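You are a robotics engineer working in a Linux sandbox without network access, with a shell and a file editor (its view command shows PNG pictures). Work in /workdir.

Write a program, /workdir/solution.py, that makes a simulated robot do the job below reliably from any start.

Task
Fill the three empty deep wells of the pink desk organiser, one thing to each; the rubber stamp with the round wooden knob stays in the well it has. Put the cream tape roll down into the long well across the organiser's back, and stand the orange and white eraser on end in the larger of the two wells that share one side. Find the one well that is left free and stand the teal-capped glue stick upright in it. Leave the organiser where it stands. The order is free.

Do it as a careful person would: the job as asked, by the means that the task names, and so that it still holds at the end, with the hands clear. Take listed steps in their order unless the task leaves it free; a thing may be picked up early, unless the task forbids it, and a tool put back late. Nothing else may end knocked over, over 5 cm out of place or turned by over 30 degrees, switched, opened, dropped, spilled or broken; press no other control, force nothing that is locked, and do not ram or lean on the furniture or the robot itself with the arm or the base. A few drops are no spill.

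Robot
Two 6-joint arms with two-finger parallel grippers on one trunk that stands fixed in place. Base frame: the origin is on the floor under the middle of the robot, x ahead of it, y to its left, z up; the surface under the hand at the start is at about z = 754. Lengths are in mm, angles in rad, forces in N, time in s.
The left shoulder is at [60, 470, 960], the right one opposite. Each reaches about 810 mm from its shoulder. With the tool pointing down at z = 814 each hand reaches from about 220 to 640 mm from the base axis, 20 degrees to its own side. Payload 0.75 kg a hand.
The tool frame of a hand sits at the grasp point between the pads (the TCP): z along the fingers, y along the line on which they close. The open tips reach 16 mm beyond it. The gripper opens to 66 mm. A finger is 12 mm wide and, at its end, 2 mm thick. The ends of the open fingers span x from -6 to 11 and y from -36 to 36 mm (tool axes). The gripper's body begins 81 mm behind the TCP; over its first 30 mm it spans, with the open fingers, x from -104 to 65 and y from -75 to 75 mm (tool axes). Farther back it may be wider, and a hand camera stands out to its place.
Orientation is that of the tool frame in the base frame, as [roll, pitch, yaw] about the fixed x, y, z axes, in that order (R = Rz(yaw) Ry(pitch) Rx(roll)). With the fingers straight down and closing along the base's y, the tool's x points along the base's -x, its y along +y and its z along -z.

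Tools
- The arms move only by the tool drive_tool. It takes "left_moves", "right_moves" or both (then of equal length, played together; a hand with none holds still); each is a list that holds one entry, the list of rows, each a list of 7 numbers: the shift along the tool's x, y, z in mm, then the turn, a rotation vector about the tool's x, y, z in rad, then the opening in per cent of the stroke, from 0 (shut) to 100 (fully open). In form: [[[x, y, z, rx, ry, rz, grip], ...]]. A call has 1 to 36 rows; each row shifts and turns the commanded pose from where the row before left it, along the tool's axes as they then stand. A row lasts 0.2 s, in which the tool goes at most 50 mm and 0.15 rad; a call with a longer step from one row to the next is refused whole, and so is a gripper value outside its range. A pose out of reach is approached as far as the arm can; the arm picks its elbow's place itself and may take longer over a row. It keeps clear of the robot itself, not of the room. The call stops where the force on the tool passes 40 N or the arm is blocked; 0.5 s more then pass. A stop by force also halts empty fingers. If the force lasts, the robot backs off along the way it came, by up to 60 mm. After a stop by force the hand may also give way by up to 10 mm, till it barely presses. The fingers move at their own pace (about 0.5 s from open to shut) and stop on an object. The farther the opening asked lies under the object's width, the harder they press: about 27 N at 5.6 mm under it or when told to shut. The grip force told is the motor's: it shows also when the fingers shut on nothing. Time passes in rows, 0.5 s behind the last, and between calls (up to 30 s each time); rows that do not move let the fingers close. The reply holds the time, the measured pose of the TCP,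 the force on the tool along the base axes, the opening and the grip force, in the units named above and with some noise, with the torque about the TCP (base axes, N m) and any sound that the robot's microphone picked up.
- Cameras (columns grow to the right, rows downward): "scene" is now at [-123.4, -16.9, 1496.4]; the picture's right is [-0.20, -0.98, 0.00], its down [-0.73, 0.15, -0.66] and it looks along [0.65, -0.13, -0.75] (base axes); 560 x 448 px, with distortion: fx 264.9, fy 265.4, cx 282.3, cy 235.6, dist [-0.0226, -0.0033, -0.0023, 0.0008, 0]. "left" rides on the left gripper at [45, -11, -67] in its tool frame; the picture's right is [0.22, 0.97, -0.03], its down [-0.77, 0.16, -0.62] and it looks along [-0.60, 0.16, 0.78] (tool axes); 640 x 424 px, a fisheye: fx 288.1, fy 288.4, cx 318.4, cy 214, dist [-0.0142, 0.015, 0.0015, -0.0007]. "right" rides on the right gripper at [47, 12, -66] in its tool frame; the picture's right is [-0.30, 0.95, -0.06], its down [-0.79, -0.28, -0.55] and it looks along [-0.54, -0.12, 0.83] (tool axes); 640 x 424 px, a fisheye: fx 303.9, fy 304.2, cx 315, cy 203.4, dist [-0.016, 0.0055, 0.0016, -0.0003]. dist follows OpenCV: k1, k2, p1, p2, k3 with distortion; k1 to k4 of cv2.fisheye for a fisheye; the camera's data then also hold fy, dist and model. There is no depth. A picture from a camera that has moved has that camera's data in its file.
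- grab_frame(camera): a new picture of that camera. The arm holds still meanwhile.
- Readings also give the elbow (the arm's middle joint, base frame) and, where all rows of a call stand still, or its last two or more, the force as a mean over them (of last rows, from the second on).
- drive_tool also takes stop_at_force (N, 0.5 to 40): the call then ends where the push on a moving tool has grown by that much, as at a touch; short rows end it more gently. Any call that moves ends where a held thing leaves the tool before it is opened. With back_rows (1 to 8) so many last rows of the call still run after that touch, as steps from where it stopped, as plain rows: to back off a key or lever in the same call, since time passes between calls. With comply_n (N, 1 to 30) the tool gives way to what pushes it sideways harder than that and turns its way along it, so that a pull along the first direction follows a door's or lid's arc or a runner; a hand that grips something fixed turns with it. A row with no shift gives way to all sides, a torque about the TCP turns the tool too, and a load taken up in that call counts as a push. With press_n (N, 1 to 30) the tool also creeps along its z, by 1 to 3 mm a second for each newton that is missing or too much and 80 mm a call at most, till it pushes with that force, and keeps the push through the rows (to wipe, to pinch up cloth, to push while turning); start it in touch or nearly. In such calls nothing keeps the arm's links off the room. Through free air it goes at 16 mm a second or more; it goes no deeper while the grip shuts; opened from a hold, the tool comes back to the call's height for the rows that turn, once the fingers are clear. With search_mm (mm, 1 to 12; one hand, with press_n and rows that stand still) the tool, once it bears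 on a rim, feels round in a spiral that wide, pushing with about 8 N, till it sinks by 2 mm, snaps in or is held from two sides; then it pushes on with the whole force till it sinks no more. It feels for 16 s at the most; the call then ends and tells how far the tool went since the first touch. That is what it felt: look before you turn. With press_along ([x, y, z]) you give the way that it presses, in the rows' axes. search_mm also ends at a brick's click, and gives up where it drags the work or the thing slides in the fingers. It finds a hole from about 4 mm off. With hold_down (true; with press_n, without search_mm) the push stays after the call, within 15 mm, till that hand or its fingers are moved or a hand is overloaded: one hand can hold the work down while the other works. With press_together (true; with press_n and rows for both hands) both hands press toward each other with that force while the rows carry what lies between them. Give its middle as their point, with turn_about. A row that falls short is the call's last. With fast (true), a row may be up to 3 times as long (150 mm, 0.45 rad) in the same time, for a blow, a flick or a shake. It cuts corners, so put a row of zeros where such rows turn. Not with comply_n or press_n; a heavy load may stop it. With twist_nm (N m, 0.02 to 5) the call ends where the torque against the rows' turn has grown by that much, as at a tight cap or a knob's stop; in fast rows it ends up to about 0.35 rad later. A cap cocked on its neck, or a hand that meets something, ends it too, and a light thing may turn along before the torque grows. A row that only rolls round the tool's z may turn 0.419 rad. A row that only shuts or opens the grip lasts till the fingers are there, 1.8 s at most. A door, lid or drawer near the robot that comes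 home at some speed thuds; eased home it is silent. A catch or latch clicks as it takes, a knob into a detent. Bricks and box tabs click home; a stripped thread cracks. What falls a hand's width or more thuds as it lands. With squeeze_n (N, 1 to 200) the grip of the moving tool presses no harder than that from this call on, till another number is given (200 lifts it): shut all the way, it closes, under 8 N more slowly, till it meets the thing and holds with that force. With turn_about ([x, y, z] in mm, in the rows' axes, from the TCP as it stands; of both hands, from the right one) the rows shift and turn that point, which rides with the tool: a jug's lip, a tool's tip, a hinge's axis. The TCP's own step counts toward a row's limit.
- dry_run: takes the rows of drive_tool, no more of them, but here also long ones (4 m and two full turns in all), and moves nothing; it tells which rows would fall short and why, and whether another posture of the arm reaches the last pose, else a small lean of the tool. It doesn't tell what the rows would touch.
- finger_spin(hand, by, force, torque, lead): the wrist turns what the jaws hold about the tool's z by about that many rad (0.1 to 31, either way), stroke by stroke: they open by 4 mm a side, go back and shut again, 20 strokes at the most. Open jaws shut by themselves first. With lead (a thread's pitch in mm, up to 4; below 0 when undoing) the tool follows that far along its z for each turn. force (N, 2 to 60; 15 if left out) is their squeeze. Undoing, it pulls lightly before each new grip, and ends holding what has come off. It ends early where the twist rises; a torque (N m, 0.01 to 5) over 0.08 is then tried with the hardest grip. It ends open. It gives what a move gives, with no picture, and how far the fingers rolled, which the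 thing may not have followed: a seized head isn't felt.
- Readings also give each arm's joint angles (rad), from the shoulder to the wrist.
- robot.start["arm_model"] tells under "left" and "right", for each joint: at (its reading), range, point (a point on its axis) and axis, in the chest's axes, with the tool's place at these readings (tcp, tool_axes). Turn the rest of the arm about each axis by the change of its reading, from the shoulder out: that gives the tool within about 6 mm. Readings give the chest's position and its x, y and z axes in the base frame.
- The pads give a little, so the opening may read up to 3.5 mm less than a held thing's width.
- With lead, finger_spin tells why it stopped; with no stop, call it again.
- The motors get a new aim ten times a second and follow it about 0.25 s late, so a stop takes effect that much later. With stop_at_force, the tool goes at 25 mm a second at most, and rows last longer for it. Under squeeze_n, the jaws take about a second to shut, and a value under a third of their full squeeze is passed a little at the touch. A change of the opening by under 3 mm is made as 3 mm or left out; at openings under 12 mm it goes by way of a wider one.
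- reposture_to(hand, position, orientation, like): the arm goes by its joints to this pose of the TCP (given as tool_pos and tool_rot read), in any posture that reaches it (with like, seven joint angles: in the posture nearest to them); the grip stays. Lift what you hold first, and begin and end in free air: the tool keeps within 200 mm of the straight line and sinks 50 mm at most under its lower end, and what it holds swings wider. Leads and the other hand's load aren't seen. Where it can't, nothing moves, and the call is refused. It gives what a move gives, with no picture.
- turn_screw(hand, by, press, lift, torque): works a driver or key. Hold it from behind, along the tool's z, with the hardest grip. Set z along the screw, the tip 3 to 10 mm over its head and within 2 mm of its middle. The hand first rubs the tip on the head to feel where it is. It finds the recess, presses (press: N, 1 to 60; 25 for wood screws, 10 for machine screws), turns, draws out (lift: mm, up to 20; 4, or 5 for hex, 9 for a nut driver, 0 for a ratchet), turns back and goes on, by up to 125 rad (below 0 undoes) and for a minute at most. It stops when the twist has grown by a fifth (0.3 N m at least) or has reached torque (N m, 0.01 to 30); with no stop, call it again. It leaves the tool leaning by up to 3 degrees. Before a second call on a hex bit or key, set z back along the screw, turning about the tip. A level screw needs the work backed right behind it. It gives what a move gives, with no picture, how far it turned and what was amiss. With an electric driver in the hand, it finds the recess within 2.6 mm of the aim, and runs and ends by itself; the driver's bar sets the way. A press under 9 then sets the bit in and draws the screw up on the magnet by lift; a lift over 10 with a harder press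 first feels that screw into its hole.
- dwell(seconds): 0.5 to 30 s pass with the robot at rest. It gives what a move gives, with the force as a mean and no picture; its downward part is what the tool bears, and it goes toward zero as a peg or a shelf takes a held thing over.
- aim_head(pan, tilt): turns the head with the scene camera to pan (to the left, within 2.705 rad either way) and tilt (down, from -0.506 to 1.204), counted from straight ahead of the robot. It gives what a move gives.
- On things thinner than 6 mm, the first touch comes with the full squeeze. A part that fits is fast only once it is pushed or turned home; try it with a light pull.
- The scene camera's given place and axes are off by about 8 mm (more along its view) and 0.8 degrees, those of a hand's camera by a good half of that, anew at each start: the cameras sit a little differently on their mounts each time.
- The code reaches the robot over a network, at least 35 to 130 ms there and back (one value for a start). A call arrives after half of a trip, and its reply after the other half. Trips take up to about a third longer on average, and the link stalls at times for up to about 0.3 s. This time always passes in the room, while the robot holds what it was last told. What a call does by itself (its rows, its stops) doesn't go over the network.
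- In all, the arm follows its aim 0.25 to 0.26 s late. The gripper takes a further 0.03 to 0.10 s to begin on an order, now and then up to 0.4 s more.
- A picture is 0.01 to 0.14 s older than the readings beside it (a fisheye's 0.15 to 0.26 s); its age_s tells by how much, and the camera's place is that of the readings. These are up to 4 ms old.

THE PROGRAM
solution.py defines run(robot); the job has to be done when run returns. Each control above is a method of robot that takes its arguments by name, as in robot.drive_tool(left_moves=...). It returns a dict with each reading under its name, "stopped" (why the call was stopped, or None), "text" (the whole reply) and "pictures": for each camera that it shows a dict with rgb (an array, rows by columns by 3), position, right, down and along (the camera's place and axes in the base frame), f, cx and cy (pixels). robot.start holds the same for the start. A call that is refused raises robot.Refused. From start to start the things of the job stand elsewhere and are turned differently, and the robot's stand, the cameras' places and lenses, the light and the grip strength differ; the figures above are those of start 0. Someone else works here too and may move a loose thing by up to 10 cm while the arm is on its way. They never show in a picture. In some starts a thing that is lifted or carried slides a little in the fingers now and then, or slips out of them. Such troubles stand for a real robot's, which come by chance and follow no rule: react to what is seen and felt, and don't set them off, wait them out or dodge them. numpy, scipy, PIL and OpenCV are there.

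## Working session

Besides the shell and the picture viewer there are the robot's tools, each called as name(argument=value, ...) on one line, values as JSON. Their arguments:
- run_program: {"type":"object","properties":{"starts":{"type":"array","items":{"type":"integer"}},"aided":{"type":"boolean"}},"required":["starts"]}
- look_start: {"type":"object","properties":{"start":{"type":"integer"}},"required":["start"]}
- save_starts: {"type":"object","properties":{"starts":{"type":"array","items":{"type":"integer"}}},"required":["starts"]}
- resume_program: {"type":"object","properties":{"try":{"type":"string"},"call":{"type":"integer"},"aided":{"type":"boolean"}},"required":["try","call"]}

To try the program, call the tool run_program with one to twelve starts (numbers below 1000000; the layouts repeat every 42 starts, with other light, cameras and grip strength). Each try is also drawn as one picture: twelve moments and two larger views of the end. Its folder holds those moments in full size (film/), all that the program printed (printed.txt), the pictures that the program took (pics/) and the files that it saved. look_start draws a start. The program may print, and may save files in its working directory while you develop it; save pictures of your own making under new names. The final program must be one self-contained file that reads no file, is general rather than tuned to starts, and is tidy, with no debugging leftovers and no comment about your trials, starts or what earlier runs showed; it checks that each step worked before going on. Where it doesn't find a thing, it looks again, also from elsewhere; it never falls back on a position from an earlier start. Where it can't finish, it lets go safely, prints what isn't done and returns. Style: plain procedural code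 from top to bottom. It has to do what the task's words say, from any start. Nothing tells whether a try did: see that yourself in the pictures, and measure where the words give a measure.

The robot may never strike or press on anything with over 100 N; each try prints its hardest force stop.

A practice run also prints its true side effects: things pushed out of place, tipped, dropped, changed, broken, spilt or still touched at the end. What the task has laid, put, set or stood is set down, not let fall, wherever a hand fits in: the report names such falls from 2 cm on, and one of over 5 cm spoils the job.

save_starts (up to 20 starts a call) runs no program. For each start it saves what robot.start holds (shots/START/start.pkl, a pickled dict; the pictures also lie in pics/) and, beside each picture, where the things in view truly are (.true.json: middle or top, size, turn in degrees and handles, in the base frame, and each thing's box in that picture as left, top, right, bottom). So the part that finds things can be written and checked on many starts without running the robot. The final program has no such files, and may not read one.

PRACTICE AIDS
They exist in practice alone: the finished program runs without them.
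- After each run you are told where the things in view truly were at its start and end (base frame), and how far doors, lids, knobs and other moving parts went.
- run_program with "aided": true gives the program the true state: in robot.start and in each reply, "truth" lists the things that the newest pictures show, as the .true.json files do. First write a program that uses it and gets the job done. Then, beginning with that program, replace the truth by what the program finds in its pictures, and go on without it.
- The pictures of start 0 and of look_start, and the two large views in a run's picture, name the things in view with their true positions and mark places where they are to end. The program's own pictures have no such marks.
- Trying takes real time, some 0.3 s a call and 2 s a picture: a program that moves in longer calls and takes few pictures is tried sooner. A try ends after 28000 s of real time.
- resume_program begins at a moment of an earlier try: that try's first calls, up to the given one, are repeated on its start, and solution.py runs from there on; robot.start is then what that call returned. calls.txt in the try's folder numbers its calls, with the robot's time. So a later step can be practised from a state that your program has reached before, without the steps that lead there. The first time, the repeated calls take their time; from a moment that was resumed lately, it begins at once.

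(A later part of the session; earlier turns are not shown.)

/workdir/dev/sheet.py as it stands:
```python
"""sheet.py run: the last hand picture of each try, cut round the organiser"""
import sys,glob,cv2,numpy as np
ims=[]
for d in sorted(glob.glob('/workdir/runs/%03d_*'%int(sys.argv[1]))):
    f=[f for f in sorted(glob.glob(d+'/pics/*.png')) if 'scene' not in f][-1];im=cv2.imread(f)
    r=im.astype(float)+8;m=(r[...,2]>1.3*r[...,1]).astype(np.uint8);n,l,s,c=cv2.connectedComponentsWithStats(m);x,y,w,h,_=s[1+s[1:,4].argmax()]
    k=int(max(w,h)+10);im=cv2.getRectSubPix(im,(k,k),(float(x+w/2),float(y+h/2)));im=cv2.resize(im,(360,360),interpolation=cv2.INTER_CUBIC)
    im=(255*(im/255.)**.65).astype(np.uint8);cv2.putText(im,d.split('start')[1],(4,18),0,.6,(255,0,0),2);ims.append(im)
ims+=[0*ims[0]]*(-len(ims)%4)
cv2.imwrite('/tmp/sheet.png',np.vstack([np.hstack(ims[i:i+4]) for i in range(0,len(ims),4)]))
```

run_program(starts=[3009,3010,3011,3012,3013,3014,3015,3016,3017,3018,3019,3020])

```text
start 3009: the program ran to its end; ended at 483 s after 203 calls; force stops 0; side effects: none; picture: runs/028_start3009/film.png
truly, at the start (base frame, mm): tape roll middle [460.0, -96.0, 750.0], turned 147.0 degrees; glue stick middle [301.0, 70.0, 790.0], turned 116.0 degrees; pink organiser small well top [564.0, -21.0, 746.0], turned -109.0 degrees; eraser middle [374.0, -168.0, 748.0], turned -37.0 degrees; upper drawer of the pink organiser middle [558.0, -96.0, 798.0], slid to 0.0 (shut 0.0, open 72.0); lower drawer of the pink organiser middle [558.0, -96.0, 759.0], slid to 0.0 (shut 0.0, open 72.0); desk organiser middle [590.0, -107.0, 792.0], turned -109.0 degrees; rubber stamp middle [546.0, -169.0, 785.0], turned -19.0 degrees
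truly, at the end (base frame, mm): tape roll middle [636.0, -138.0, 771.0], turned 52.0 degrees; glue stick middle [561.0, -23.0, 794.0], turned -113.0 degrees; pink organiser small well top [562.0, -22.0, 746.0], turned -109.0 degrees
truly, parts that move: upper drawer of the pink organiser slides from 0 (shut) to 72 (open) mm: 0 at the start, 0 to 0 on the way, 0 at the end; lower drawer of the pink organiser slides from 0 (shut) to 72 (open) mm: 0 at the start, 0 to 0 on the way, 0 at the end
Setback: the tape roll has moved.
Setback: the right hand is held back.

start 3010: the program ran to its end; ended at 422 s after 178 calls; force stops 0; side effects: none; picture: runs/028_start3010/film.png
truly, at the start (base frame, mm): tape roll middle [399.0, 114.0, 749.0], turned -108.0 degrees; glue stick middle [407.0, 224.0, 789.0], turned 85.0 degrees; pink organiser small well top [506.0, 121.0, 745.0], turned -109.0 degrees; eraser middle [384.0, -178.0, 747.0], turned 81.0 degrees; rubber stamp middle [487.0, -27.0, 784.0], turned -19.0 degrees; upper drawer of the pink organiser middle [500.0, 45.0, 797.0], slid to 0.0 (shut 0.0, open 72.0); desk organiser middle [532.0, 34.0, 791.0], turned -109.0 degrees; lower drawer of the pink organiser middle [500.0, 45.0, 757.0], slid to 0.0 (shut 0.0, open 72.0)
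truly, at the end (base frame, mm): tape roll middle [561.0, -40.0, 770.0], turned -104.0 degrees; glue stick middle [505.0, 122.0, 793.0], turned -17.0 degrees; pink organiser small well top [506.0, 122.0, 745.0], turned -109.0 degrees; eraser middle [552.0, 105.0, 776.0], turned 160.0 degrees
truly, parts that move: upper drawer of the pink organiser slides from 0 (shut) to 72 (open) mm: 0 at the start, 0 to 0 on the way, 0 at the end; lower drawer of the pink organiser slides from 0 (shut) to 72 (open) mm: 0 at the start, 0 to 0 on the way, 0 at the end
Setback: the eraser has moved.

start 3011: the program ran to its end; ended at 406 s after 162 calls; force stops 0; side effects: none; picture: runs/028_start3011/film.png
truly, at the start (base frame, mm): tape roll middle [282.0, 97.0, 753.0], turned -20.0 degrees; glue stick middle [304.0, 177.0, 793.0], turned -25.0 degrees; pink organiser small well top [507.0, 142.0, 749.0], turned -100.0 degrees; eraser middle [365.0, -181.0, 751.0], turned 102.0 degrees; rubber stamp middle [512.0, -8.0, 788.0], turned -10.0 degrees; upper drawer of the pink organiser middle [513.0, 66.0, 801.0], slid to 0.0 (shut 0.0, open 72.0); lower drawer of the pink organiser middle [513.0, 66.0, 761.0], slid to 0.0 (shut 0.0, open 72.0); desk organiser middle [546.0, 60.0, 795.0], turned -100.0 degrees
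truly, at the end (base frame, mm): tape roll middle [596.0, 52.0, 774.0], turned 67.0 degrees; pink organiser long well top [593.0, 51.0, 749.0], turned -100.0 degrees; glue stick middle [507.0, 138.0, 797.0], turned 124.0 degrees; pink organiser small well top [506.0, 140.0, 749.0], turned -100.0 degrees; eraser middle [555.0, 140.0, 780.0], turned 159.0 degrees
truly, parts that move: upper drawer of the pink organiser slides from 0 (shut) to 72 (open) mm: 0 at the start, 0 to 0 on the way, 0 at the end; lower drawer of the pink organiser slides from 0 (shut) to 72 (open) mm: 0 at the start, 0 to 0 on the way, 0 at the end

start 3012: the program ran to its end; ended at 465 s after 187 calls; force stops 0; side effects: none; picture: runs/028_start3012/film.png
truly, at the start (base frame, mm): tape roll middle [348.0, -112.0, 751.0], turned -81.0 degrees; glue stick middle [240.0, 31.0, 791.0], turned 127.0 degrees; pink organiser small well top [386.0, 96.0, 747.0], turned -70.0 degrees; eraser middle [327.0, -187.0, 749.0], turned 69.0 degrees; upper drawer of the pink organiser middle [429.0, 33.0, 799.0], slid to 0.0 (shut 0.0, open 72.0); desk organiser middle [460.0, 44.0, 793.0], turned -70.0 degrees; lower drawer of the pink organiser middle [429.0, 33.0, 759.0], slid to 0.0 (shut 0.0, open 72.0); rubber stamp middle [464.0, -32.0, 786.0], turned 20.0 degrees; printed sheet middle [510.0, -266.0, 743.0], its own corners [[356.0, -169.0, 743.0], [367.0, -379.0, 745.0], [664.0, -361.0, 751.0], [652.0, -153.0, 743.0]], 100% lying open
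truly, at the end (base frame, mm): tape roll middle [527.0, 37.0, 772.0], turned 112.0 degrees; pink organiser long well top [504.0, 63.0, 747.0], turned -70.0 degrees; glue stick middle [385.0, 98.0, 795.0], turned 145.0 degrees; pink organiser small well top [384.0, 97.0, 747.0], turned -70.0 degrees; eraser middle [427.0, 114.0, 778.0], turned 15.0 degrees
truly, parts that move: upper drawer of the pink organiser slides from 0 (shut) to 72 (open) mm: 0 at the start, 0 to 0 on the way, 0 at the end; lower drawer of the pink organiser slides from 0 (shut) to 72 (open) mm: 0 at the start, 0 to 0 on the way, 0 at the end

start 3013: the program ran to its end; ended at 402 s after 170 calls; force stops 0; side effects: none; picture: runs/028_start3013/film.png
truly, at the start (base frame, mm): tape roll middle [349.0, -79.0, 750.0], turned 131.0 degrees; glue stick middle [266.0, 104.0, 790.0], turned 171.0 degrees; pink organiser small well top [508.0, 95.0, 746.0], turned -113.0 degrees; eraser middle [435.0, -137.0, 748.0], turned -66.0 degrees; upper drawer of the pink organiser middle [497.0, 20.0, 798.0], slid to 0.0 (shut 0.0, open 72.0); lower drawer of the pink organiser middle [497.0, 20.0, 758.0], slid to 0.0 (shut 0.0, open 72.0); desk organiser middle [527.0, 7.0, 792.0], turned -113.0 degrees; rubber stamp middle [479.0, -52.0, 785.0], turned -23.0 degrees
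truly, at the end (base frame, mm): tape roll middle [565.0, -30.0, 771.0], turned -126.0 degrees; pink organiser long well top [570.0, -12.0, 746.0], turned -113.0 degrees; glue stick middle [506.0, 91.0, 794.0], turned 6.0 degrees; pink organiser small well top [507.0, 95.0, 746.0], turned -113.0 degrees; eraser middle [558.0, 79.0, 777.0], turned 150.0 degrees; pink organiser square well top [550.0, 76.0, 746.0], turned -113.0 degrees
truly, parts that move: upper drawer of the pink organiser slides from 0 (shut) to 72 (open) mm: 0 at the start, 0 to 0 on the way, 0 at the end; lower drawer of the pink organiser slides from 0 (shut) to 72 (open) mm: 0 at the start, 0 to 0 on the way, 0 at the end

start 3014: the program ran to its end; ended at 403 s after 169 calls; force stops 0; side effects: none; picture: runs/028_start3014/film.png
truly, at the start (base frame, mm): tape roll middle [313.0, 11.0, 765.0], turned -96.0 degrees; glue stick middle [245.0, 255.0, 806.0], turned -107.0 degrees; pink organiser small well top [452.0, 247.0, 761.0], turned -85.0 degrees; eraser middle [401.0, 60.0, 763.0], turned 119.0 degrees; rubber stamp middle [495.0, 104.0, 800.0], turned 5.0 degrees; upper drawer of the pink organiser middle [477.0, 176.0, 814.0], slid to 0.0 (shut 0.0, open 72.0); lower drawer of the pink organiser middle [477.0, 176.0, 774.0], slid to 0.0 (shut 0.0, open 72.0); desk organiser middle [511.0, 178.0, 807.0], turned -85.0 degrees
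truly, at the end (base frame, mm): tape roll middle [559.0, 223.0, 787.0], turned 169.0 degrees; glue stick middle [454.0, 246.0, 810.0], turned 88.0 degrees; pink organiser small well top [452.0, 247.0, 761.0], turned -85.0 degrees; eraser middle [500.0, 250.0, 792.0], turned -9.0 degrees; upper drawer of the pink organiser middle [477.0, 176.0, 814.0], slid to 0.0 (shut 0.0, open 72.0)
truly, parts that move: upper drawer of the pink organiser slides from 0 (shut) to 72 (open) mm: 0 at the start, 0 to 0 on the way, 0 at the end; lower drawer of the pink organiser slides from 0 (shut) to 72 (open) mm: 0 at the start, 0 to 0 on the way, 0 at the end

start 3015: the program ran to its end; ended at 431 s after 180 calls; force stops 0; side effects: none; picture: runs/028_start3015/film.png
truly, at the start (base frame, mm): tape roll middle [358.0, -72.0, 748.0], turned -145.0 degrees; glue stick middle [348.0, 192.0, 789.0], turned -128.0 degrees; pink organiser small well top [450.0, 34.0, 744.0], turned -91.0 degrees; eraser middle [269.0, -100.0, 746.0], turned -93.0 degrees; rubber stamp middle [477.0, -113.0, 783.0], turned -1.0 degrees; upper drawer of the pink organiser middle [467.0, -40.0, 796.0], slid to 0.0 (shut 0.0, open 72.0); desk organiser middle [501.0, -40.0, 790.0], turned -91.0 degrees; lower drawer of the pink organiser middle [467.0, -40.0, 757.0], slid to 0.0 (shut 0.0, open 72.0); printed sheet middle [632.0, -352.0, 741.0], its own corners [[490.0, -238.0, 740.0], [477.0, -447.0, 742.0], [773.0, -464.0, 749.0], [786.0, -256.0, 740.0]], 100% lying open
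truly, at the end (base frame, mm): tape roll middle [550.0, -63.0, 769.0], turned -109.0 degrees; pink organiser long well top [550.0, -41.0, 744.0], turned -91.0 degrees; glue stick middle [449.0, 34.0, 793.0], turned -140.0 degrees; pink organiser small well top [451.0, 34.0, 744.0], turned -91.0 degrees; eraser middle [499.0, 28.0, 775.0], turned -6.0 degrees
truly, parts that move: upper drawer of the pink organiser slides from 0 (shut) to 72 (open) mm: 0 at the start, 0 to 0 on the way, 0 at the end; lower drawer of the pink organiser slides from 0 (shut) to 72 (open) mm: 0 at the start, 0 to 0 on the way, 0 at the end
Setback: the tape roll has moved.

start 3016: the program ran to its end; ended at 395 s after 180 calls; force stops 0; side effects: none; picture: runs/028_start3016/film.png
truly, at the start (base frame, mm): tape roll middle [319.0, 185.0, 765.0], turned 22.0 degrees; glue stick middle [396.0, 265.0, 805.0], turned -13.0 degrees; pink organiser small well top [425.0, 210.0, 761.0], turned -96.0 degrees; eraser middle [265.0, 49.0, 763.0], turned 0.0 degrees; printed sheet middle [509.0, -632.0, 757.0], its own corners [[353.0, -538.0, 757.0], [368.0, -748.0, 757.0], [664.0, -727.0, 757.0], [650.0, -517.0, 757.0]], 100% lying open; printed sheet middle [676.0, -496.0, 758.0], its own corners [[521.0, -401.0, 757.0], [535.0, -611.0, 758.0], [831.0, -589.0, 764.0], [817.0, -381.0, 757.0]], 100% lying open; upper drawer of the pink organiser middle [437.0, 135.0, 813.0], slid to 0.0 (shut 0.0, open 72.0); printed sheet middle [665.0, -591.0, 757.0], its own corners [[568.0, -745.0, 759.0], [777.0, -734.0, 759.0], [762.0, -438.0, 757.0], [552.0, -448.0, 757.0]], 100% lying open; paper scrap middle [481.0, -776.0, 759.0], turned 173.0 degrees; paper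 scrap middle [406.0, -795.0, 761.0], turned 138.0 degrees; paper scrap middle [437.0, -799.0, 761.0], turned 8.0 degrees; desk organiser middle [470.0, 132.0, 807.0], turned -96.0 degrees; paper scrap middle [413.0, -799.0, 759.0], turned 157.0 degrees; paper scrap middle [471.0, -796.0, 764.0], turned 23.0 degrees; paper scrap middle [530.0, -777.0, 760.0], turned 133.0 degrees; printed sheet middle [680.0, -295.0, 757.0], its own corners [[585.0, -451.0, 757.0], [795.0, -436.0, 757.0], [774.0, -140.0, 757.0], [565.0, -154.0, 757.0]], 100% lying open
truly, at the end (base frame, mm): tape roll middle [519.0, 173.0, 786.0], turned -96.0 degrees; pink organiser long well top [518.0, 127.0, 761.0], turned -96.0 degrees; glue stick middle [426.0, 211.0, 809.0], turned 39.0 degrees; pink organiser small well top [425.0, 210.0, 761.0], turned -96.0 degrees; eraser middle [474.0, 205.0, 792.0], turned 159.0 degrees; upper drawer of the pink organiser middle [437.0, 135.0, 813.0], slid to 0.0 (shut 0.0, open 72.0)
truly, parts that move: upper drawer of the pink organiser slides from 0 (shut) to 72 (open) mm: 0 at the start, 0 to 0 on the way, 0 at the end; lower drawer of the pink organiser slides from 0 (shut) to 72 (open) mm: 0 at the start, 0 to 0 on the way, 0 at the end
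Setback: the tape roll has moved.

start 3017: the program ran to its end; ended at 475 s after 193 calls; force stops 0; side effects: none; picture: runs/028_start3017/film.png
truly, at the start (base frame, mm): tape roll middle [274.0, 102.0, 749.0], turned 60.0 degrees; glue stick middle [238.0, 200.0, 789.0], turned -119.0 degrees; pink organiser small well top [479.0, 70.0, 745.0], turned -108.0 degrees; eraser middle [318.0, -195.0, 747.0], turned 19.0 degrees; pink organiser square well top [524.0, 55.0, 745.0], turned -108.0 degrees; rubber stamp middle [462.0, -78.0, 784.0], turned -18.0 degrees; upper drawer of the pink organiser middle [474.0, -6.0, 797.0], slid to 0.0 (shut 0.0, open 72.0); desk organiser middle [506.0, -16.0, 791.0], turned -108.0 degrees; lower drawer of the pink organiser middle [474.0, -6.0, 758.0], slid to 0.0 (shut 0.0, open 72.0)
truly, at the end (base frame, mm): tape roll middle [548.0, -58.0, 770.0], turned -105.0 degrees; pink organiser long well top [551.0, -29.0, 745.0], turned -108.0 degrees; glue stick middle [476.0, 70.0, 793.0], turned -155.0 degrees; pink organiser small well top [478.0, 72.0, 745.0], turned -108.0 degrees; eraser middle [521.0, 57.0, 776.0], turned 158.0 degrees
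truly, parts that move: upper drawer of the pink organiser slides from 0 (shut) to 72 (open) mm: 0 at the start, 0 to 0 on the way, 0 at the end; lower drawer of the pink organiser slides from 0 (shut) to 72 (open) mm: 0 at the start, 0 to 0 on the way, 0 at the end

start 3018: the program ran to its end; ended at 405 s after 176 calls; force stops 0; side effects: none; picture: runs/028_start3018/film.png
truly, at the start (base frame, mm): tape roll middle [386.0, -13.0, 749.0], turned 74.0 degrees; glue stick middle [439.0, 196.0, 789.0], turned -42.0 degrees; pink organiser small well top [436.0, 74.0, 745.0], turned -76.0 degrees; eraser middle [326.0, -267.0, 747.0], turned -141.0 degrees; upper drawer of the pink organiser middle [471.0, 7.0, 797.0], slid to 0.0 (shut 0.0, open 72.0); desk organiser middle [504.0, 15.0, 791.0], turned -76.0 degrees; rubber stamp middle [500.0, -61.0, 784.0], turned 14.0 degrees; lower drawer of the pink organiser middle [471.0, 7.0, 757.0], slid to 0.0 (shut 0.0, open 72.0); printed sheet middle [600.0, -239.0, 742.0], its own corners [[449.0, -137.0, 741.0], [453.0, -347.0, 743.0], [750.0, -339.0, 750.0], [746.0, -130.0, 741.0]], 100% lying open
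truly, at the end (base frame, mm): tape roll middle [546.0, 51.0, 770.0], turned 117.0 degrees; pink organiser long well top [549.0, 27.0, 745.0], turned -76.0 degrees; glue stick middle [435.0, 74.0, 793.0], turned -34.0 degrees; pink organiser small well top [434.0, 74.0, 745.0], turned -76.0 degrees; eraser middle [478.0, 86.0, 776.0], turned 1.0 degrees
truly, parts that move: upper drawer of the pink organiser slides from 0 (shut) to 72 (open) mm: 0 at the start, 0 to 0 on the way, 0 at the end; lower drawer of the pink organiser slides from 0 (shut) to 72 (open) mm: 0 at the start, 0 to 0 on the way, 0 at the end
Setback: the tape roll has moved.

start 3019: the program ran to its end; ended at 431 s after 174 calls; force stops 0; side effects: none; picture: runs/028_start3019/film.png
truly, at the start (base frame, mm): tape roll middle [393.0, 70.0, 760.0], turned -2.0 degrees; glue stick middle [408.0, 260.0, 800.0], turned -4.0 degrees; pink organiser small well top [466.0, 216.0, 756.0], turned -91.0 degrees; eraser middle [254.0, -129.0, 758.0], turned -103.0 degrees; rubber stamp middle [494.0, 69.0, 795.0], turned -1.0 degrees; upper drawer of the pink organiser middle [483.0, 143.0, 808.0], slid to 0.0 (shut 0.0, open 72.0); desk organiser middle [517.0, 142.0, 802.0], turned -91.0 degrees; lower drawer of the pink organiser middle [483.0, 143.0, 768.0], slid to 0.0 (shut 0.0, open 72.0); printed sheet middle [600.0, -255.0, 753.0], its own corners [[446.0, -158.0, 752.0], [457.0, -368.0, 754.0], [753.0, -352.0, 761.0], [743.0, -143.0, 752.0]], 100% lying open
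truly, at the end (base frame, mm): tape roll middle [569.0, 186.0, 781.0], turned -93.0 degrees; pink organiser long well top [565.0, 141.0, 756.0], turned -91.0 degrees; glue stick middle [465.0, 216.0, 804.0], turned 176.0 degrees; pink organiser small well top [466.0, 217.0, 756.0], turned -91.0 degrees; eraser middle [514.0, 213.0, 787.0], turned -15.0 degrees
truly, parts that move: upper drawer of the pink organiser slides from 0 (shut) to 72 (open) mm: 0 at the start, 0 to 0 on the way, 0 at the end; lower drawer of the pink organiser slides from 0 (shut) to 72 (open) mm: 0 at the start, 0 to 0 on the way, 0 at the end

start 3020: the program ran to its end; ended at 428 s after 176 calls; force stops 0; side effects: none; picture: runs/028_start3020/film.png
truly, at the start (base frame, mm): tape roll middle [370.0, 65.0, 757.0], turned 41.0 degrees; glue stick middle [253.0, 132.0, 797.0], turned -31.0 degrees; pink organiser small well top [512.0, 147.0, 753.0], turned -113.0 degrees; eraser middle [237.0, -14.0, 755.0], turned 119.0 degrees; rubber stamp middle [481.0, 0.0, 792.0], turned -23.0 degrees; upper drawer of the pink organiser middle [500.0, 72.0, 805.0], slid to 0.0 (shut 0.0, open 72.0); desk organiser middle [531.0, 58.0, 799.0], turned -113.0 degrees; lower drawer of the pink organiser middle [500.0, 72.0, 765.0], slid to 0.0 (shut 0.0, open 72.0)
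truly, at the end (base frame, mm): tape roll middle [559.0, -28.0, 778.0], turned 66.0 degrees; pink organiser long well top [574.0, 38.0, 753.0], turned -114.0 degrees; glue stick middle [512.0, 145.0, 801.0], turned 177.0 degrees; pink organiser small well top [512.0, 146.0, 753.0], turned -114.0 degrees; eraser middle [568.0, 128.0, 784.0], turned -25.0 degrees; pink organiser square well top [555.0, 127.0, 753.0], turned -114.0 degrees
truly, parts that move: upper drawer of the pink organiser slides from 0 (shut) to 72 (open) mm: 0 at the start, 0 to 0 on the way, 0 at the end; lower drawer of the pink organiser slides from 0 (shut) to 72 (open) mm: 0 at the start, 0 to 0 on the way, 0 at the end
```

```bash
cd /workdir/dev && python sheet.py 28
```

```text
(no output)
```

View /tmp/sheet.png

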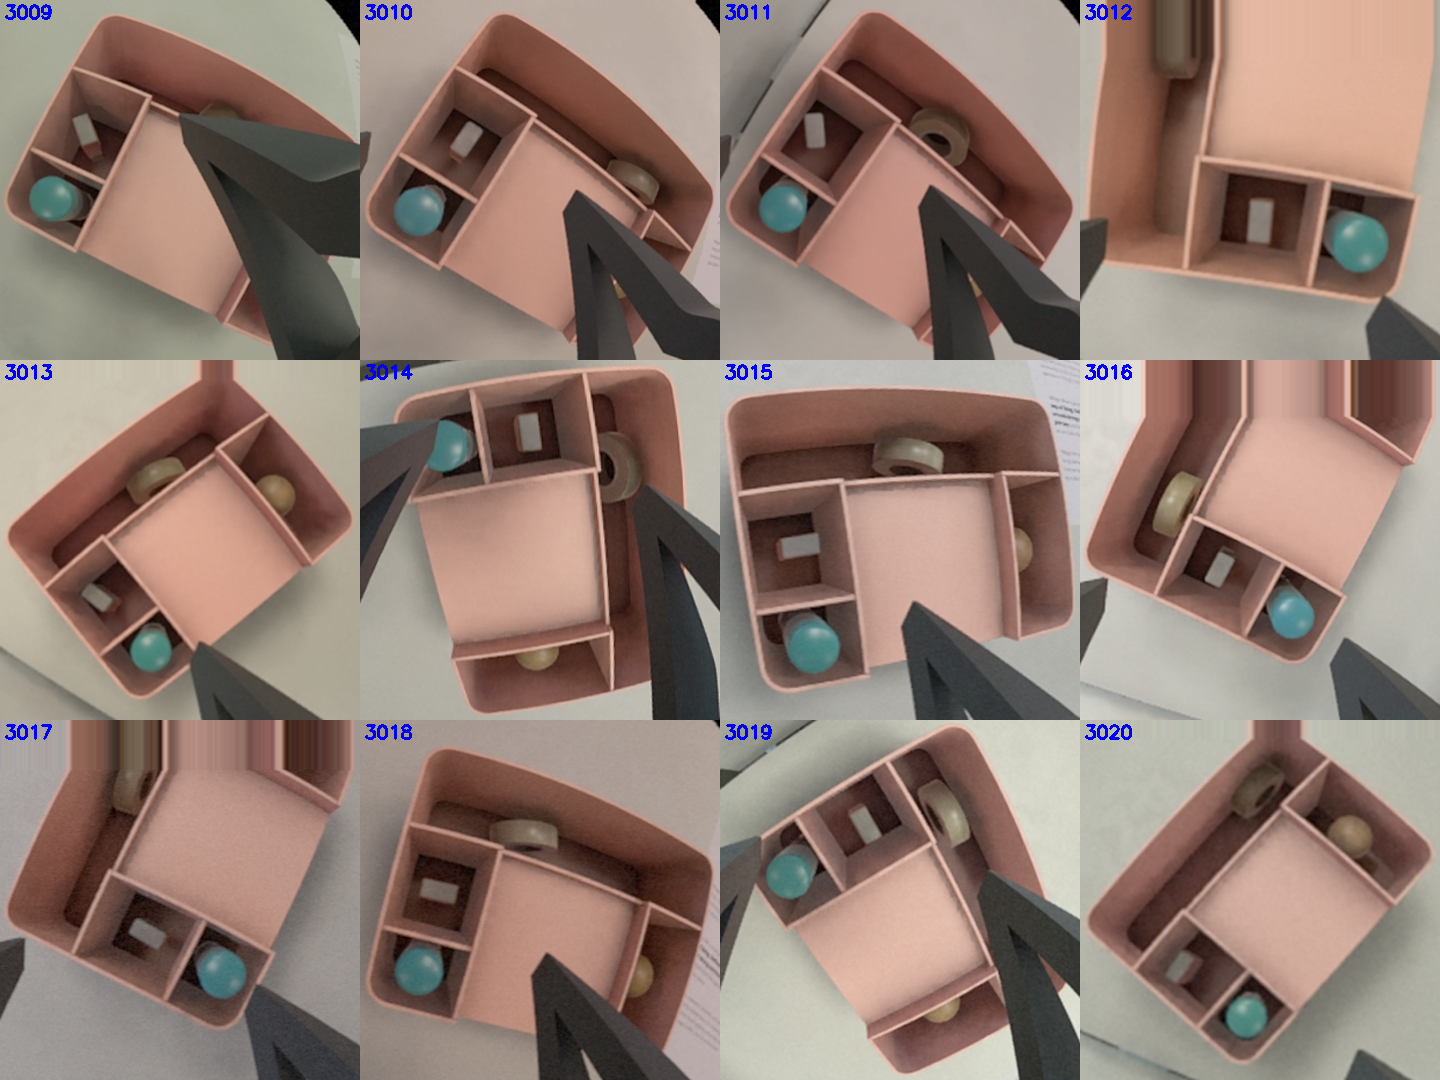

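```bash
cd /workdir && md5sum solution.py && wc -l solution.py && grep -n -i -E "truth|open\(|pickle|debug|imwrite|savez" solution.py | head
```

```text
3ae8739b487e6b15bbddc41c013e17fa  solution.py
1708 solution.py
```

run_program(starts=[3021,3022,3023,3024,3025,3026,3027,3028,3029,3030,3031,3032])

```text
start 3021: the program ran to its end; ended at 853 s after 400 calls; force stops 0; side effects: none; picture: runs/029_start3021/film.png
truly, at the start (base frame, mm): tape roll middle [239.0, -11.0, 767.0], turned -105.0 degrees; glue stick middle [263.0, 165.0, 807.0], turned -36.0 degrees; pink organiser small well top [384.0, 151.0, 763.0], turned -107.0 degrees; eraser middle [278.0, -155.0, 765.0], turned -123.0 degrees; rubber stamp middle [370.0, 2.0, 802.0], turned -17.0 degrees; upper drawer of the pink organiser middle [381.0, 75.0, 815.0], slid to 0.0 (shut 0.0, open 72.0); desk organiser middle [413.0, 65.0, 809.0], turned -107.0 degrees; lower drawer of the pink organiser middle [381.0, 75.0, 776.0], slid to 0.0 (shut 0.0, open 72.0); printed sheet middle [608.0, -220.0, 760.0], its own corners [[453.0, -125.0, 759.0], [466.0, -334.0, 761.0], [762.0, -315.0, 768.0], [749.0, -107.0, 759.0]], 100% lying open
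truly, at the end (base frame, mm): tape roll middle [466.0, 87.0, 788.0], turned -32.0 degrees; glue stick middle [385.0, 151.0, 811.0], turned -54.0 degrees; pink organiser small well top [384.0, 151.0, 763.0], turned -107.0 degrees; eraser middle [452.0, 257.0, 765.0], turned -99.0 degrees
truly, parts that move: upper drawer of the pink organiser slides from 0 (shut) to 72 (open) mm: 0 at the start, 0 to 0 on the way, 0 at the end; lower drawer of the pink organiser slides from 0 (shut) to 72 (open) mm: 0 at the start, 0 to 0 on the way, 0 at the end
Setback: the tape roll has moved.
Setback: the tape roll slid in the fingers.
Setback: the eraser slipped out of the fingers.
Setback: no hand can bring the eraser to its well.
Setback: no hand can bring the eraser to its well.
Setback: no hand can bring the eraser to its well.
Setback: no hand can bring the eraser to its well.
Setback: no hand can bring the eraser to its well.
Setback: no hand can bring the eraser to its well.
Setback: no hand can bring the eraser to its well.
Setback: no hand can bring the eraser to its well.
Setback: no hand can bring the eraser to its well.
Setback: no hand can bring the eraser to its well.
Setback: no hand can bring the eraser to its well.
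Setback: no hand can bring the eraser to its well.
Setback: no hand can bring the eraser to its well.
Setback: no hand can bring the eraser to its well.
Setback: no hand can bring the eraser to its well.
Setback: no hand can bring the eraser to its well.
Setback: no hand can bring the eraser to its well.
Setback: no hand can bring the eraser to its well.
Setback: no hand can bring the eraser to its well.
Setback: no hand can bring the eraser to its well.
Setback: no hand can bring the eraser to its well.
Setback: no hand can bring the eraser to its well.
Setback: no hand can bring the eraser to its well.
Setback: no hand can bring the eraser to its well.
Setback: no hand can bring the eraser to its well.
Setback: no hand can bring the eraser to its well.
Setback: no hand can bring the eraser to its well.
Setback: no hand can bring the eraser to its well.
Setback: no hand can bring the eraser to its well.
Setback: no hand can bring the eraser to its well.
Setback: no hand can bring the eraser to its well.
Setback: no hand can bring the eraser to its well.
Setback: no hand can bring the eraser to its well.
Not done: the eraser is not in its well.

start 3022: the program ran to its end; ended at 407 s after 166 calls; force stops 0; side effects: none; picture: runs/029_start3022/film.png
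truly, at the start (base frame, mm): tape roll middle [308.0, -14.0, 751.0], turned 2.0 degrees; glue stick middle [329.0, 153.0, 791.0], turned -160.0 degrees; pink organiser small well top [461.0, 187.0, 747.0], turned -101.0 degrees; eraser middle [288.0, -178.0, 748.0], turned 84.0 degrees; upper drawer of the pink organiser middle [465.0, 112.0, 799.0], slid to 0.0 (shut 0.0, open 72.0); desk organiser middle [498.0, 105.0, 793.0], turned -101.0 degrees; lower drawer of the pink organiser middle [465.0, 112.0, 759.0], slid to 0.0 (shut 0.0, open 72.0); rubber stamp middle [462.0, 38.0, 786.0], turned -11.0 degrees
truly, at the end (base frame, mm): tape roll middle [557.0, 140.0, 772.0], turned -104.0 degrees; pink organiser long well top [544.0, 97.0, 747.0], turned -102.0 degrees; glue stick middle [462.0, 189.0, 795.0], turned 11.0 degrees; pink organiser small well top [460.0, 189.0, 747.0], turned -102.0 degrees; eraser middle [507.0, 180.0, 778.0], turned 153.0 degrees
truly, parts that move: upper drawer of the pink organiser slides from 0 (shut) to 72 (open) mm: 0 at the start, 0 to 0 on the way, 0 at the end; lower drawer of the pink organiser slides from 0 (shut) to 72 (open) mm: 0 at the start, 0 to 0 on the way, 0 at the end

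start 3023: the program ran to its end; ended at 466 s after 199 calls; force stops 0; side effects: none; picture: runs/029_start3023/film.png
truly, at the start (base frame, mm): tape roll middle [460.0, -52.0, 762.0], turned 70.0 degrees; glue stick middle [332.0, 119.0, 803.0], turned 41.0 degrees; pink organiser small well top [543.0, 66.0, 758.0], turned -98.0 degrees; eraser middle [410.0, -148.0, 760.0], turned -142.0 degrees; rubber stamp middle [554.0, -83.0, 797.0], turned -8.0 degrees; upper drawer of the pink organiser middle [552.0, -9.0, 810.0], slid to 0.0 (shut 0.0, open 72.0); lower drawer of the pink organiser middle [552.0, -9.0, 771.0], slid to 0.0 (shut 0.0, open 72.0); desk organiser middle [585.0, -14.0, 804.0], turned -98.0 degrees; printed sheet middle [645.0, -315.0, 755.0], its own corners [[494.0, -214.0, 754.0], [499.0, -423.0, 756.0], [796.0, -416.0, 763.0], [791.0, -207.0, 754.0]], 100% lying open
truly, at the end (base frame, mm): tape roll middle [618.0, -83.0, 783.0], turned -76.0 degrees; glue stick middle [545.0, 67.0, 807.0], turned 22.0 degrees; pink organiser small well top [543.0, 68.0, 758.0], turned -98.0 degrees; eraser middle [595.0, 54.0, 789.0], turned 173.0 degrees; pink organiser square well top [590.0, 61.0, 758.0], turned -98.0 degrees
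truly, parts that move: upper drawer of the pink organiser slides from 0 (shut) to 72 (open) mm: 0 at the start, 0 to 0 on the way, 0 at the end; lower drawer of the pink organiser slides from 0 (shut) to 72 (open) mm: 0 at the start, 0 to 0 on the way, 0 at the end

start 3024: the program ran to its end; ended at 474 s after 209 calls; force stops 0; side effects: none; picture: runs/029_start3024/film.png
truly, at the start (base frame, mm): tape roll middle [286.0, 107.0, 762.0], turned 156.0 degrees; glue stick middle [446.0, 67.0, 802.0], turned -37.0 degrees; pink organiser small well top [522.0, 134.0, 758.0], turned -95.0 degrees; eraser middle [441.0, -141.0, 760.0], turned -117.0 degrees; rubber stamp middle [540.0, -14.0, 797.0], turned -5.0 degrees; upper drawer of the pink organiser middle [535.0, 59.0, 810.0], slid to 0.0 (shut 0.0, open 72.0); lower drawer of the pink organiser middle [535.0, 59.0, 770.0], slid to 0.0 (shut 0.0, open 72.0); desk organiser middle [568.0, 56.0, 804.0], turned -95.0 degrees
truly, at the end (base frame, mm): tape roll middle [623.0, 122.0, 783.0], turned -103.0 degrees; pink organiser long well top [616.0, 53.0, 758.0], turned -95.0 degrees; glue stick middle [523.0, 133.0, 806.0], turned -60.0 degrees; pink organiser small well top [522.0, 134.0, 758.0], turned -95.0 degrees; eraser middle [568.0, 129.0, 789.0], turned -22.0 degrees; pink organiser square well top [569.0, 130.0, 758.0], turned -95.0 degrees
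truly, parts that move: upper drawer of the pink organiser slides from 0 (shut) to 72 (open) mm: 0 at the start, 0 to 0 on the way, 0 at the end; lower drawer of the pink organiser slides from 0 (shut) to 72 (open) mm: 0 at the start, 0 to 0 on the way, 0 at the end
Setback: no hand can bring the tape roll to its well.

start 3025: the program ran to its end; ended at 420 s after 179 calls; force stops 0; side effects: none; picture: runs/029_start3025/film.png
truly, at the start (base frame, mm): tape roll middle [352.0, 74.0, 764.0], turned 18.0 degrees; glue stick middle [320.0, 284.0, 804.0], turned 86.0 degrees; pink organiser small well top [441.0, 236.0, 760.0], turned -80.0 degrees; eraser middle [443.0, -49.0, 762.0], turned -91.0 degrees; rubber stamp middle [497.0, 97.0, 799.0], turned 10.0 degrees; upper drawer of the pink organiser middle [473.0, 167.0, 812.0], slid to 0.0 (shut 0.0, open 72.0); lower drawer of the pink organiser middle [473.0, 167.0, 772.0], slid to 0.0 (shut 0.0, open 72.0); desk organiser middle [506.0, 173.0, 806.0], turned -80.0 degrees
truly, at the end (base frame, mm): tape roll middle [541.0, 230.0, 785.0], turned -80.0 degrees; pink organiser long well top [553.0, 182.0, 760.0], turned -80.0 degrees; glue stick middle [442.0, 239.0, 808.0], turned 164.0 degrees; pink organiser small well top [442.0, 237.0, 760.0], turned -80.0 degrees; eraser middle [487.0, 244.0, 791.0], turned 174.0 degrees; upper drawer of the pink organiser middle [473.0, 168.0, 812.0], slid to 0.0 (shut 0.0, open 72.0)
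truly, parts that move: upper drawer of the pink organiser slides from 0 (shut) to 72 (open) mm: 0 at the start, 0 to 0 on the way, 0 at the end; lower drawer of the pink organiser slides from 0 (shut) to 72 (open) mm: 0 at the start, 0 to 0 on the way, 0 at the end
Setback: the tape roll has moved.

start 3026: the program ran to its end; ended at 527 s after 229 calls; force stops 0; side effects: none; picture: runs/029_start3026/film.png
truly, at the start (base frame, mm): tape roll middle [384.0, 68.0, 750.0], turned 173.0 degrees; glue stick middle [330.0, 84.0, 790.0], turned -112.0 degrees; pink organiser small well top [501.0, 89.0, 746.0], turned -97.0 degrees; eraser middle [400.0, -180.0, 748.0], turned 94.0 degrees; upper drawer of the pink organiser middle [512.0, 14.0, 798.0], slid to 0.0 (shut 0.0, open 72.0); rubber stamp middle [515.0, -60.0, 785.0], turned -7.0 degrees; lower drawer of the pink organiser middle [512.0, 14.0, 758.0], slid to 0.0 (shut 0.0, open 72.0); desk organiser middle [545.0, 10.0, 792.0], turned -97.0 degrees
truly, at the end (base frame, mm): tape roll middle [584.0, -27.0, 771.0], turned -90.0 degrees; pink organiser long well top [588.0, 6.0, 746.0], turned -97.0 degrees; glue stick middle [495.0, 92.0, 794.0], turned -118.0 degrees; pink organiser small well top [497.0, 91.0, 746.0], turned -97.0 degrees; eraser middle [546.0, 81.0, 777.0], turned 169.0 degrees
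truly, parts that move: upper drawer of the pink organiser slides from 0 (shut) to 72 (open) mm: 0 at the start, 0 to 0 on the way, 0 at the end; lower drawer of the pink organiser slides from 0 (shut) to 72 (open) mm: 0 at the start, 0 to 0 on the way, 0 at the end
Setback: the eraser slipped out of the fingers.
Setback: the eraser slipped out of the fingers.
Setback: the eraser slipped out of the fingers.

start 3027: the program ran to its end; ended at 326 s after 137 calls; force stops 0; side effects: none; picture: runs/029_start3027/film.png
truly, at the start (base frame, mm): tape roll middle [335.0, -47.0, 752.0], turned 19.0 degrees; glue stick middle [374.0, 73.0, 793.0], turned 126.0 degrees; pink organiser small well top [522.0, 191.0, 748.0], turned -66.0 degrees; eraser middle [455.0, -220.0, 750.0], turned 125.0 degrees; upper drawer of the pink organiser middle [570.0, 132.0, 801.0], slid to 0.0 (shut 0.0, open 72.0); lower drawer of the pink organiser middle [570.0, 132.0, 761.0], slid to 0.0 (shut 0.0, open 72.0); desk organiser middle [600.0, 146.0, 794.0], turned -66.0 degrees; rubber stamp middle [610.0, 70.0, 787.0], turned 24.0 degrees
truly, at the end (base frame, mm): tape roll middle [364.0, 45.0, 752.0], turned 19.0 degrees; pink organiser long well top [643.0, 166.0, 748.0], turned -65.0 degrees; glue stick middle [522.0, 191.0, 797.0], turned 146.0 degrees; pink organiser small well top [521.0, 190.0, 748.0], turned -65.0 degrees; eraser middle [568.0, 206.0, 779.0], turned 18.0 degrees
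truly, parts that move: upper drawer of the pink organiser slides from 0 (shut) to 72 (open) mm: 0 at the start, 0 to 0 on the way, 0 at the end; lower drawer of the pink organiser slides from 0 (shut) to 72 (open) mm: 0 at the start, 0 to 0 on the way, 0 at the end
Setback: the tape roll has moved.
Setback: no hand can bring the tape roll to its well.
Setback: the left hand cannot look there.
Setback: the left hand cannot look there.
Setback: the left hand cannot look there.
Setback: the left hand cannot look there.
Setback: the left hand cannot look there.
Setback: the left hand cannot look there.
Setback: the left hand cannot look there.
Setback: the left hand cannot look there.
Setback: the left hand cannot look there.
Setback: the left hand cannot look there.
Setback: the right hand cannot look there.
Setback: the right hand cannot look there.
Setback: the right hand cannot look there.
Setback: the right hand cannot look there.
Setback: the right hand cannot look there.
Setback: the right hand cannot look there.
Setback: the right hand cannot look there.
Setback: the right hand cannot look there.
Setback: the right hand cannot look there.
Setback: the right hand cannot look there.
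Setback: the right hand cannot look there.
Setback: the right hand cannot look there.
Setback: the right hand cannot look there.
Setback: the right hand cannot look there.
Setback: the right hand cannot look there.
Setback: the right hand cannot look there.
Setback: the right hand cannot look there.
Setback: the right hand cannot look there.
Setback: the right hand cannot look there.
Setback: the right hand cannot look there.
Setback: the right hand cannot look there.
Setback: the right hand cannot look there.
Setback: the right hand cannot look there.
Setback: the right hand cannot look there.
Not done: the tape roll is not in its well.

start 3028: the program ran to its end; ended at 386 s after 165 calls; force stops 0; side effects: none; picture: runs/029_start3028/film.png
truly, at the start (base frame, mm): tape roll middle [361.0, 162.0, 761.0], turned -106.0 degrees; glue stick middle [423.0, 141.0, 801.0], turned -147.0 degrees; pink organiser small well top [474.0, 197.0, 757.0], turned -84.0 degrees; eraser middle [296.0, -9.0, 759.0], turned -174.0 degrees; upper drawer of the pink organiser middle [501.0, 126.0, 809.0], slid to 0.0 (shut 0.0, open 72.0); rubber stamp middle [520.0, 55.0, 796.0], turned 6.0 degrees; lower drawer of the pink organiser middle [501.0, 126.0, 770.0], slid to 0.0 (shut 0.0, open 72.0); desk organiser middle [534.0, 130.0, 803.0], turned -84.0 degrees
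truly, at the end (base frame, mm): tape roll middle [590.0, 148.0, 782.0], turned -88.0 degrees; pink organiser long well top [580.0, 136.0, 757.0], turned -84.0 degrees; glue stick middle [472.0, 198.0, 805.0], turned -146.0 degrees; pink organiser small well top [472.0, 199.0, 757.0], turned -84.0 degrees; eraser middle [519.0, 203.0, 788.0], turned -4.0 degrees
truly, parts that move: upper drawer of the pink organiser slides from 0 (shut) to 72 (open) mm: 0 at the start, 0 to 0 on the way, 0 at the end; lower drawer of the pink organiser slides from 0 (shut) to 72 (open) mm: 0 at the start, 0 to 0 on the way, 0 at the end

start 3029: the program ran to its end; ended at 410 s after 172 calls; force stops 0; side effects: none; picture: runs/029_start3029/film.png
truly, at the start (base frame, mm): tape roll middle [379.0, 10.0, 762.0], turned -131.0 degrees; glue stick middle [273.0, 142.0, 803.0], turned 79.0 degrees; pink organiser small well top [453.0, 91.0, 758.0], turned -89.0 degrees; eraser middle [311.0, -190.0, 760.0], turned 94.0 degrees; rubber stamp middle [486.0, -55.0, 797.0], turned 1.0 degrees; upper drawer of the pink organiser middle [473.0, 18.0, 810.0], slid to 0.0 (shut 0.0, open 72.0); lower drawer of the pink organiser middle [473.0, 18.0, 771.0], slid to 0.0 (shut 0.0, open 72.0); desk organiser middle [507.0, 18.0, 804.0], turned -89.0 degrees; printed sheet middle [648.0, -262.0, 755.0], its own corners [[489.0, -174.0, 754.0], [511.0, -382.0, 756.0], [806.0, -350.0, 763.0], [784.0, -142.0, 754.0]], 100% lying open
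truly, at the end (base frame, mm): tape roll middle [555.0, 55.0, 783.0], turned 78.0 degrees; pink organiser long well top [553.0, 20.0, 758.0], turned -88.0 degrees; glue stick middle [453.0, 90.0, 807.0], turned 79.0 degrees; pink organiser small well top [451.0, 90.0, 758.0], turned -88.0 degrees; eraser middle [499.0, 89.0, 789.0], turned 168.0 degrees
truly, parts that move: upper drawer of the pink organiser slides from 0 (shut) to 72 (open) mm: 0 at the start, 0 to 0 on the way, 0 at the end; lower drawer of the pink organiser slides from 0 (shut) to 72 (open) mm: 0 at the start, 0 to 0 on the way, 0 at the end

start 3030: the program ran to its end; ended at 469 s after 183 calls; force stops 0; side effects: none; picture: runs/029_start3030/film.png
truly, at the start (base frame, mm): tape roll middle [273.0, -115.0, 751.0], turned 86.0 degrees; glue stick middle [250.0, 206.0, 791.0], turned 90.0 degrees; pink organiser small well top [390.0, 61.0, 747.0], turned -83.0 degrees; eraser middle [382.0, -201.0, 749.0], turned 118.0 degrees; upper drawer of the pink organiser middle [418.0, -10.0, 799.0], slid to 0.0 (shut 0.0, open 72.0); rubber stamp middle [438.0, -81.0, 786.0], turned 7.0 degrees; desk organiser middle [451.0, -6.0, 793.0], turned -83.0 degrees; lower drawer of the pink organiser middle [418.0, -10.0, 759.0], slid to 0.0 (shut 0.0, open 72.0); printed sheet middle [578.0, -297.0, 744.0], its own corners [[425.0, -199.0, 743.0], [435.0, -409.0, 745.0], [731.0, -395.0, 752.0], [722.0, -186.0, 743.0]], 100% lying open
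truly, at the end (base frame, mm): tape roll middle [500.0, -26.0, 772.0], turned 78.0 degrees; pink organiser long well top [498.0, 2.0, 747.0], turned -83.0 degrees; glue stick middle [390.0, 62.0, 795.0], turned 97.0 degrees; pink organiser small well top [389.0, 62.0, 747.0], turned -83.0 degrees; eraser middle [437.0, 66.0, 778.0], turned 2.0 degrees
truly, parts that move: upper drawer of the pink organiser slides from 0 (shut) to 72 (open) mm: 0 at the start, 0 to 0 on the way, 0 at the end; lower drawer of the pink organiser slides from 0 (shut) to 72 (open) mm: 0 at the start, 0 to 0 on the way, 0 at the end
Setback: the tape roll has moved.
Setback: the eraser slid in the fingers.

start 3031: the program ran to its end; ended at 434 s after 192 calls; force stops 0; side effects: none; picture: runs/029_start3031/film.png
truly, at the start (base frame, mm): tape roll middle [462.0, 17.0, 754.0], turned 113.0 degrees; glue stick middle [364.0, 172.0, 794.0], turned -162.0 degrees; pink organiser small well top [514.0, 132.0, 750.0], turned -66.0 degrees; eraser middle [349.0, -139.0, 751.0], turned 128.0 degrees; upper drawer of the pink organiser middle [561.0, 72.0, 802.0], slid to 0.0 (shut 0.0, open 72.0); rubber stamp middle [601.0, 10.0, 789.0], turned 24.0 degrees; lower drawer of the pink organiser middle [561.0, 72.0, 762.0], slid to 0.0 (shut 0.0, open 72.0); desk organiser middle [591.0, 86.0, 796.0], turned -66.0 degrees
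truly, at the end (base frame, mm): tape roll middle [616.0, 167.0, 775.0], turned -60.0 degrees; pink organiser long well top [632.0, 107.0, 750.0], turned -65.0 degrees; glue stick middle [510.0, 129.0, 798.0], turned -152.0 degrees; pink organiser small well top [509.0, 131.0, 750.0], turned -65.0 degrees; eraser middle [552.0, 151.0, 781.0], turned -172.0 degrees
truly, parts that move: upper drawer of the pink organiser slides from 0 (shut) to 72 (open) mm: 0 at the start, 0 to 0 on the way, 0 at the end; lower drawer of the pink organiser slides from 0 (shut) to 72 (open) mm: 0 at the start, 0 to 0 on the way, 0 at the end
Setback: the eraser has moved.

start 3032: the program ran to its end; ended at 495 s after 202 calls; force stops 0; side effects: none; picture: runs/029_start3032/film.png
truly, at the start (base frame, mm): tape roll middle [271.0, 117.0, 765.0], turned 53.0 degrees; glue stick middle [319.0, 47.0, 805.0], turned 61.0 degrees; pink organiser small well top [395.0, 94.0, 761.0], turned -79.0 degrees; eraser middle [265.0, -85.0, 762.0], turned 90.0 degrees; upper drawer of the pink organiser middle [427.0, 26.0, 813.0], slid to 0.0 (shut 0.0, open 72.0); rubber stamp middle [453.0, -44.0, 800.0], turned 11.0 degrees; lower drawer of the pink organiser middle [427.0, 26.0, 773.0], slid to 0.0 (shut 0.0, open 72.0); desk organiser middle [460.0, 32.0, 807.0], turned -79.0 degrees
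truly, at the end (base frame, mm): tape roll middle [511.0, 65.0, 786.0], turned -84.0 degrees; pink organiser long well top [508.0, 42.0, 761.0], turned -80.0 degrees; glue stick middle [396.0, 97.0, 809.0], turned 40.0 degrees; pink organiser small well top [395.0, 96.0, 761.0], turned -80.0 degrees; eraser middle [443.0, 104.0, 792.0], turned -2.0 degrees
truly, parts that move: upper drawer of the pink organiser slides from 0 (shut) to 72 (open) mm: 0 at the start, 0 to 0 on the way, 0 at the end; lower drawer of the pink organiser slides from 0 (shut) to 72 (open) mm: 0 at the start, 0 to 0 on the way, 0 at the end
Setback: the tape roll has moved.
```

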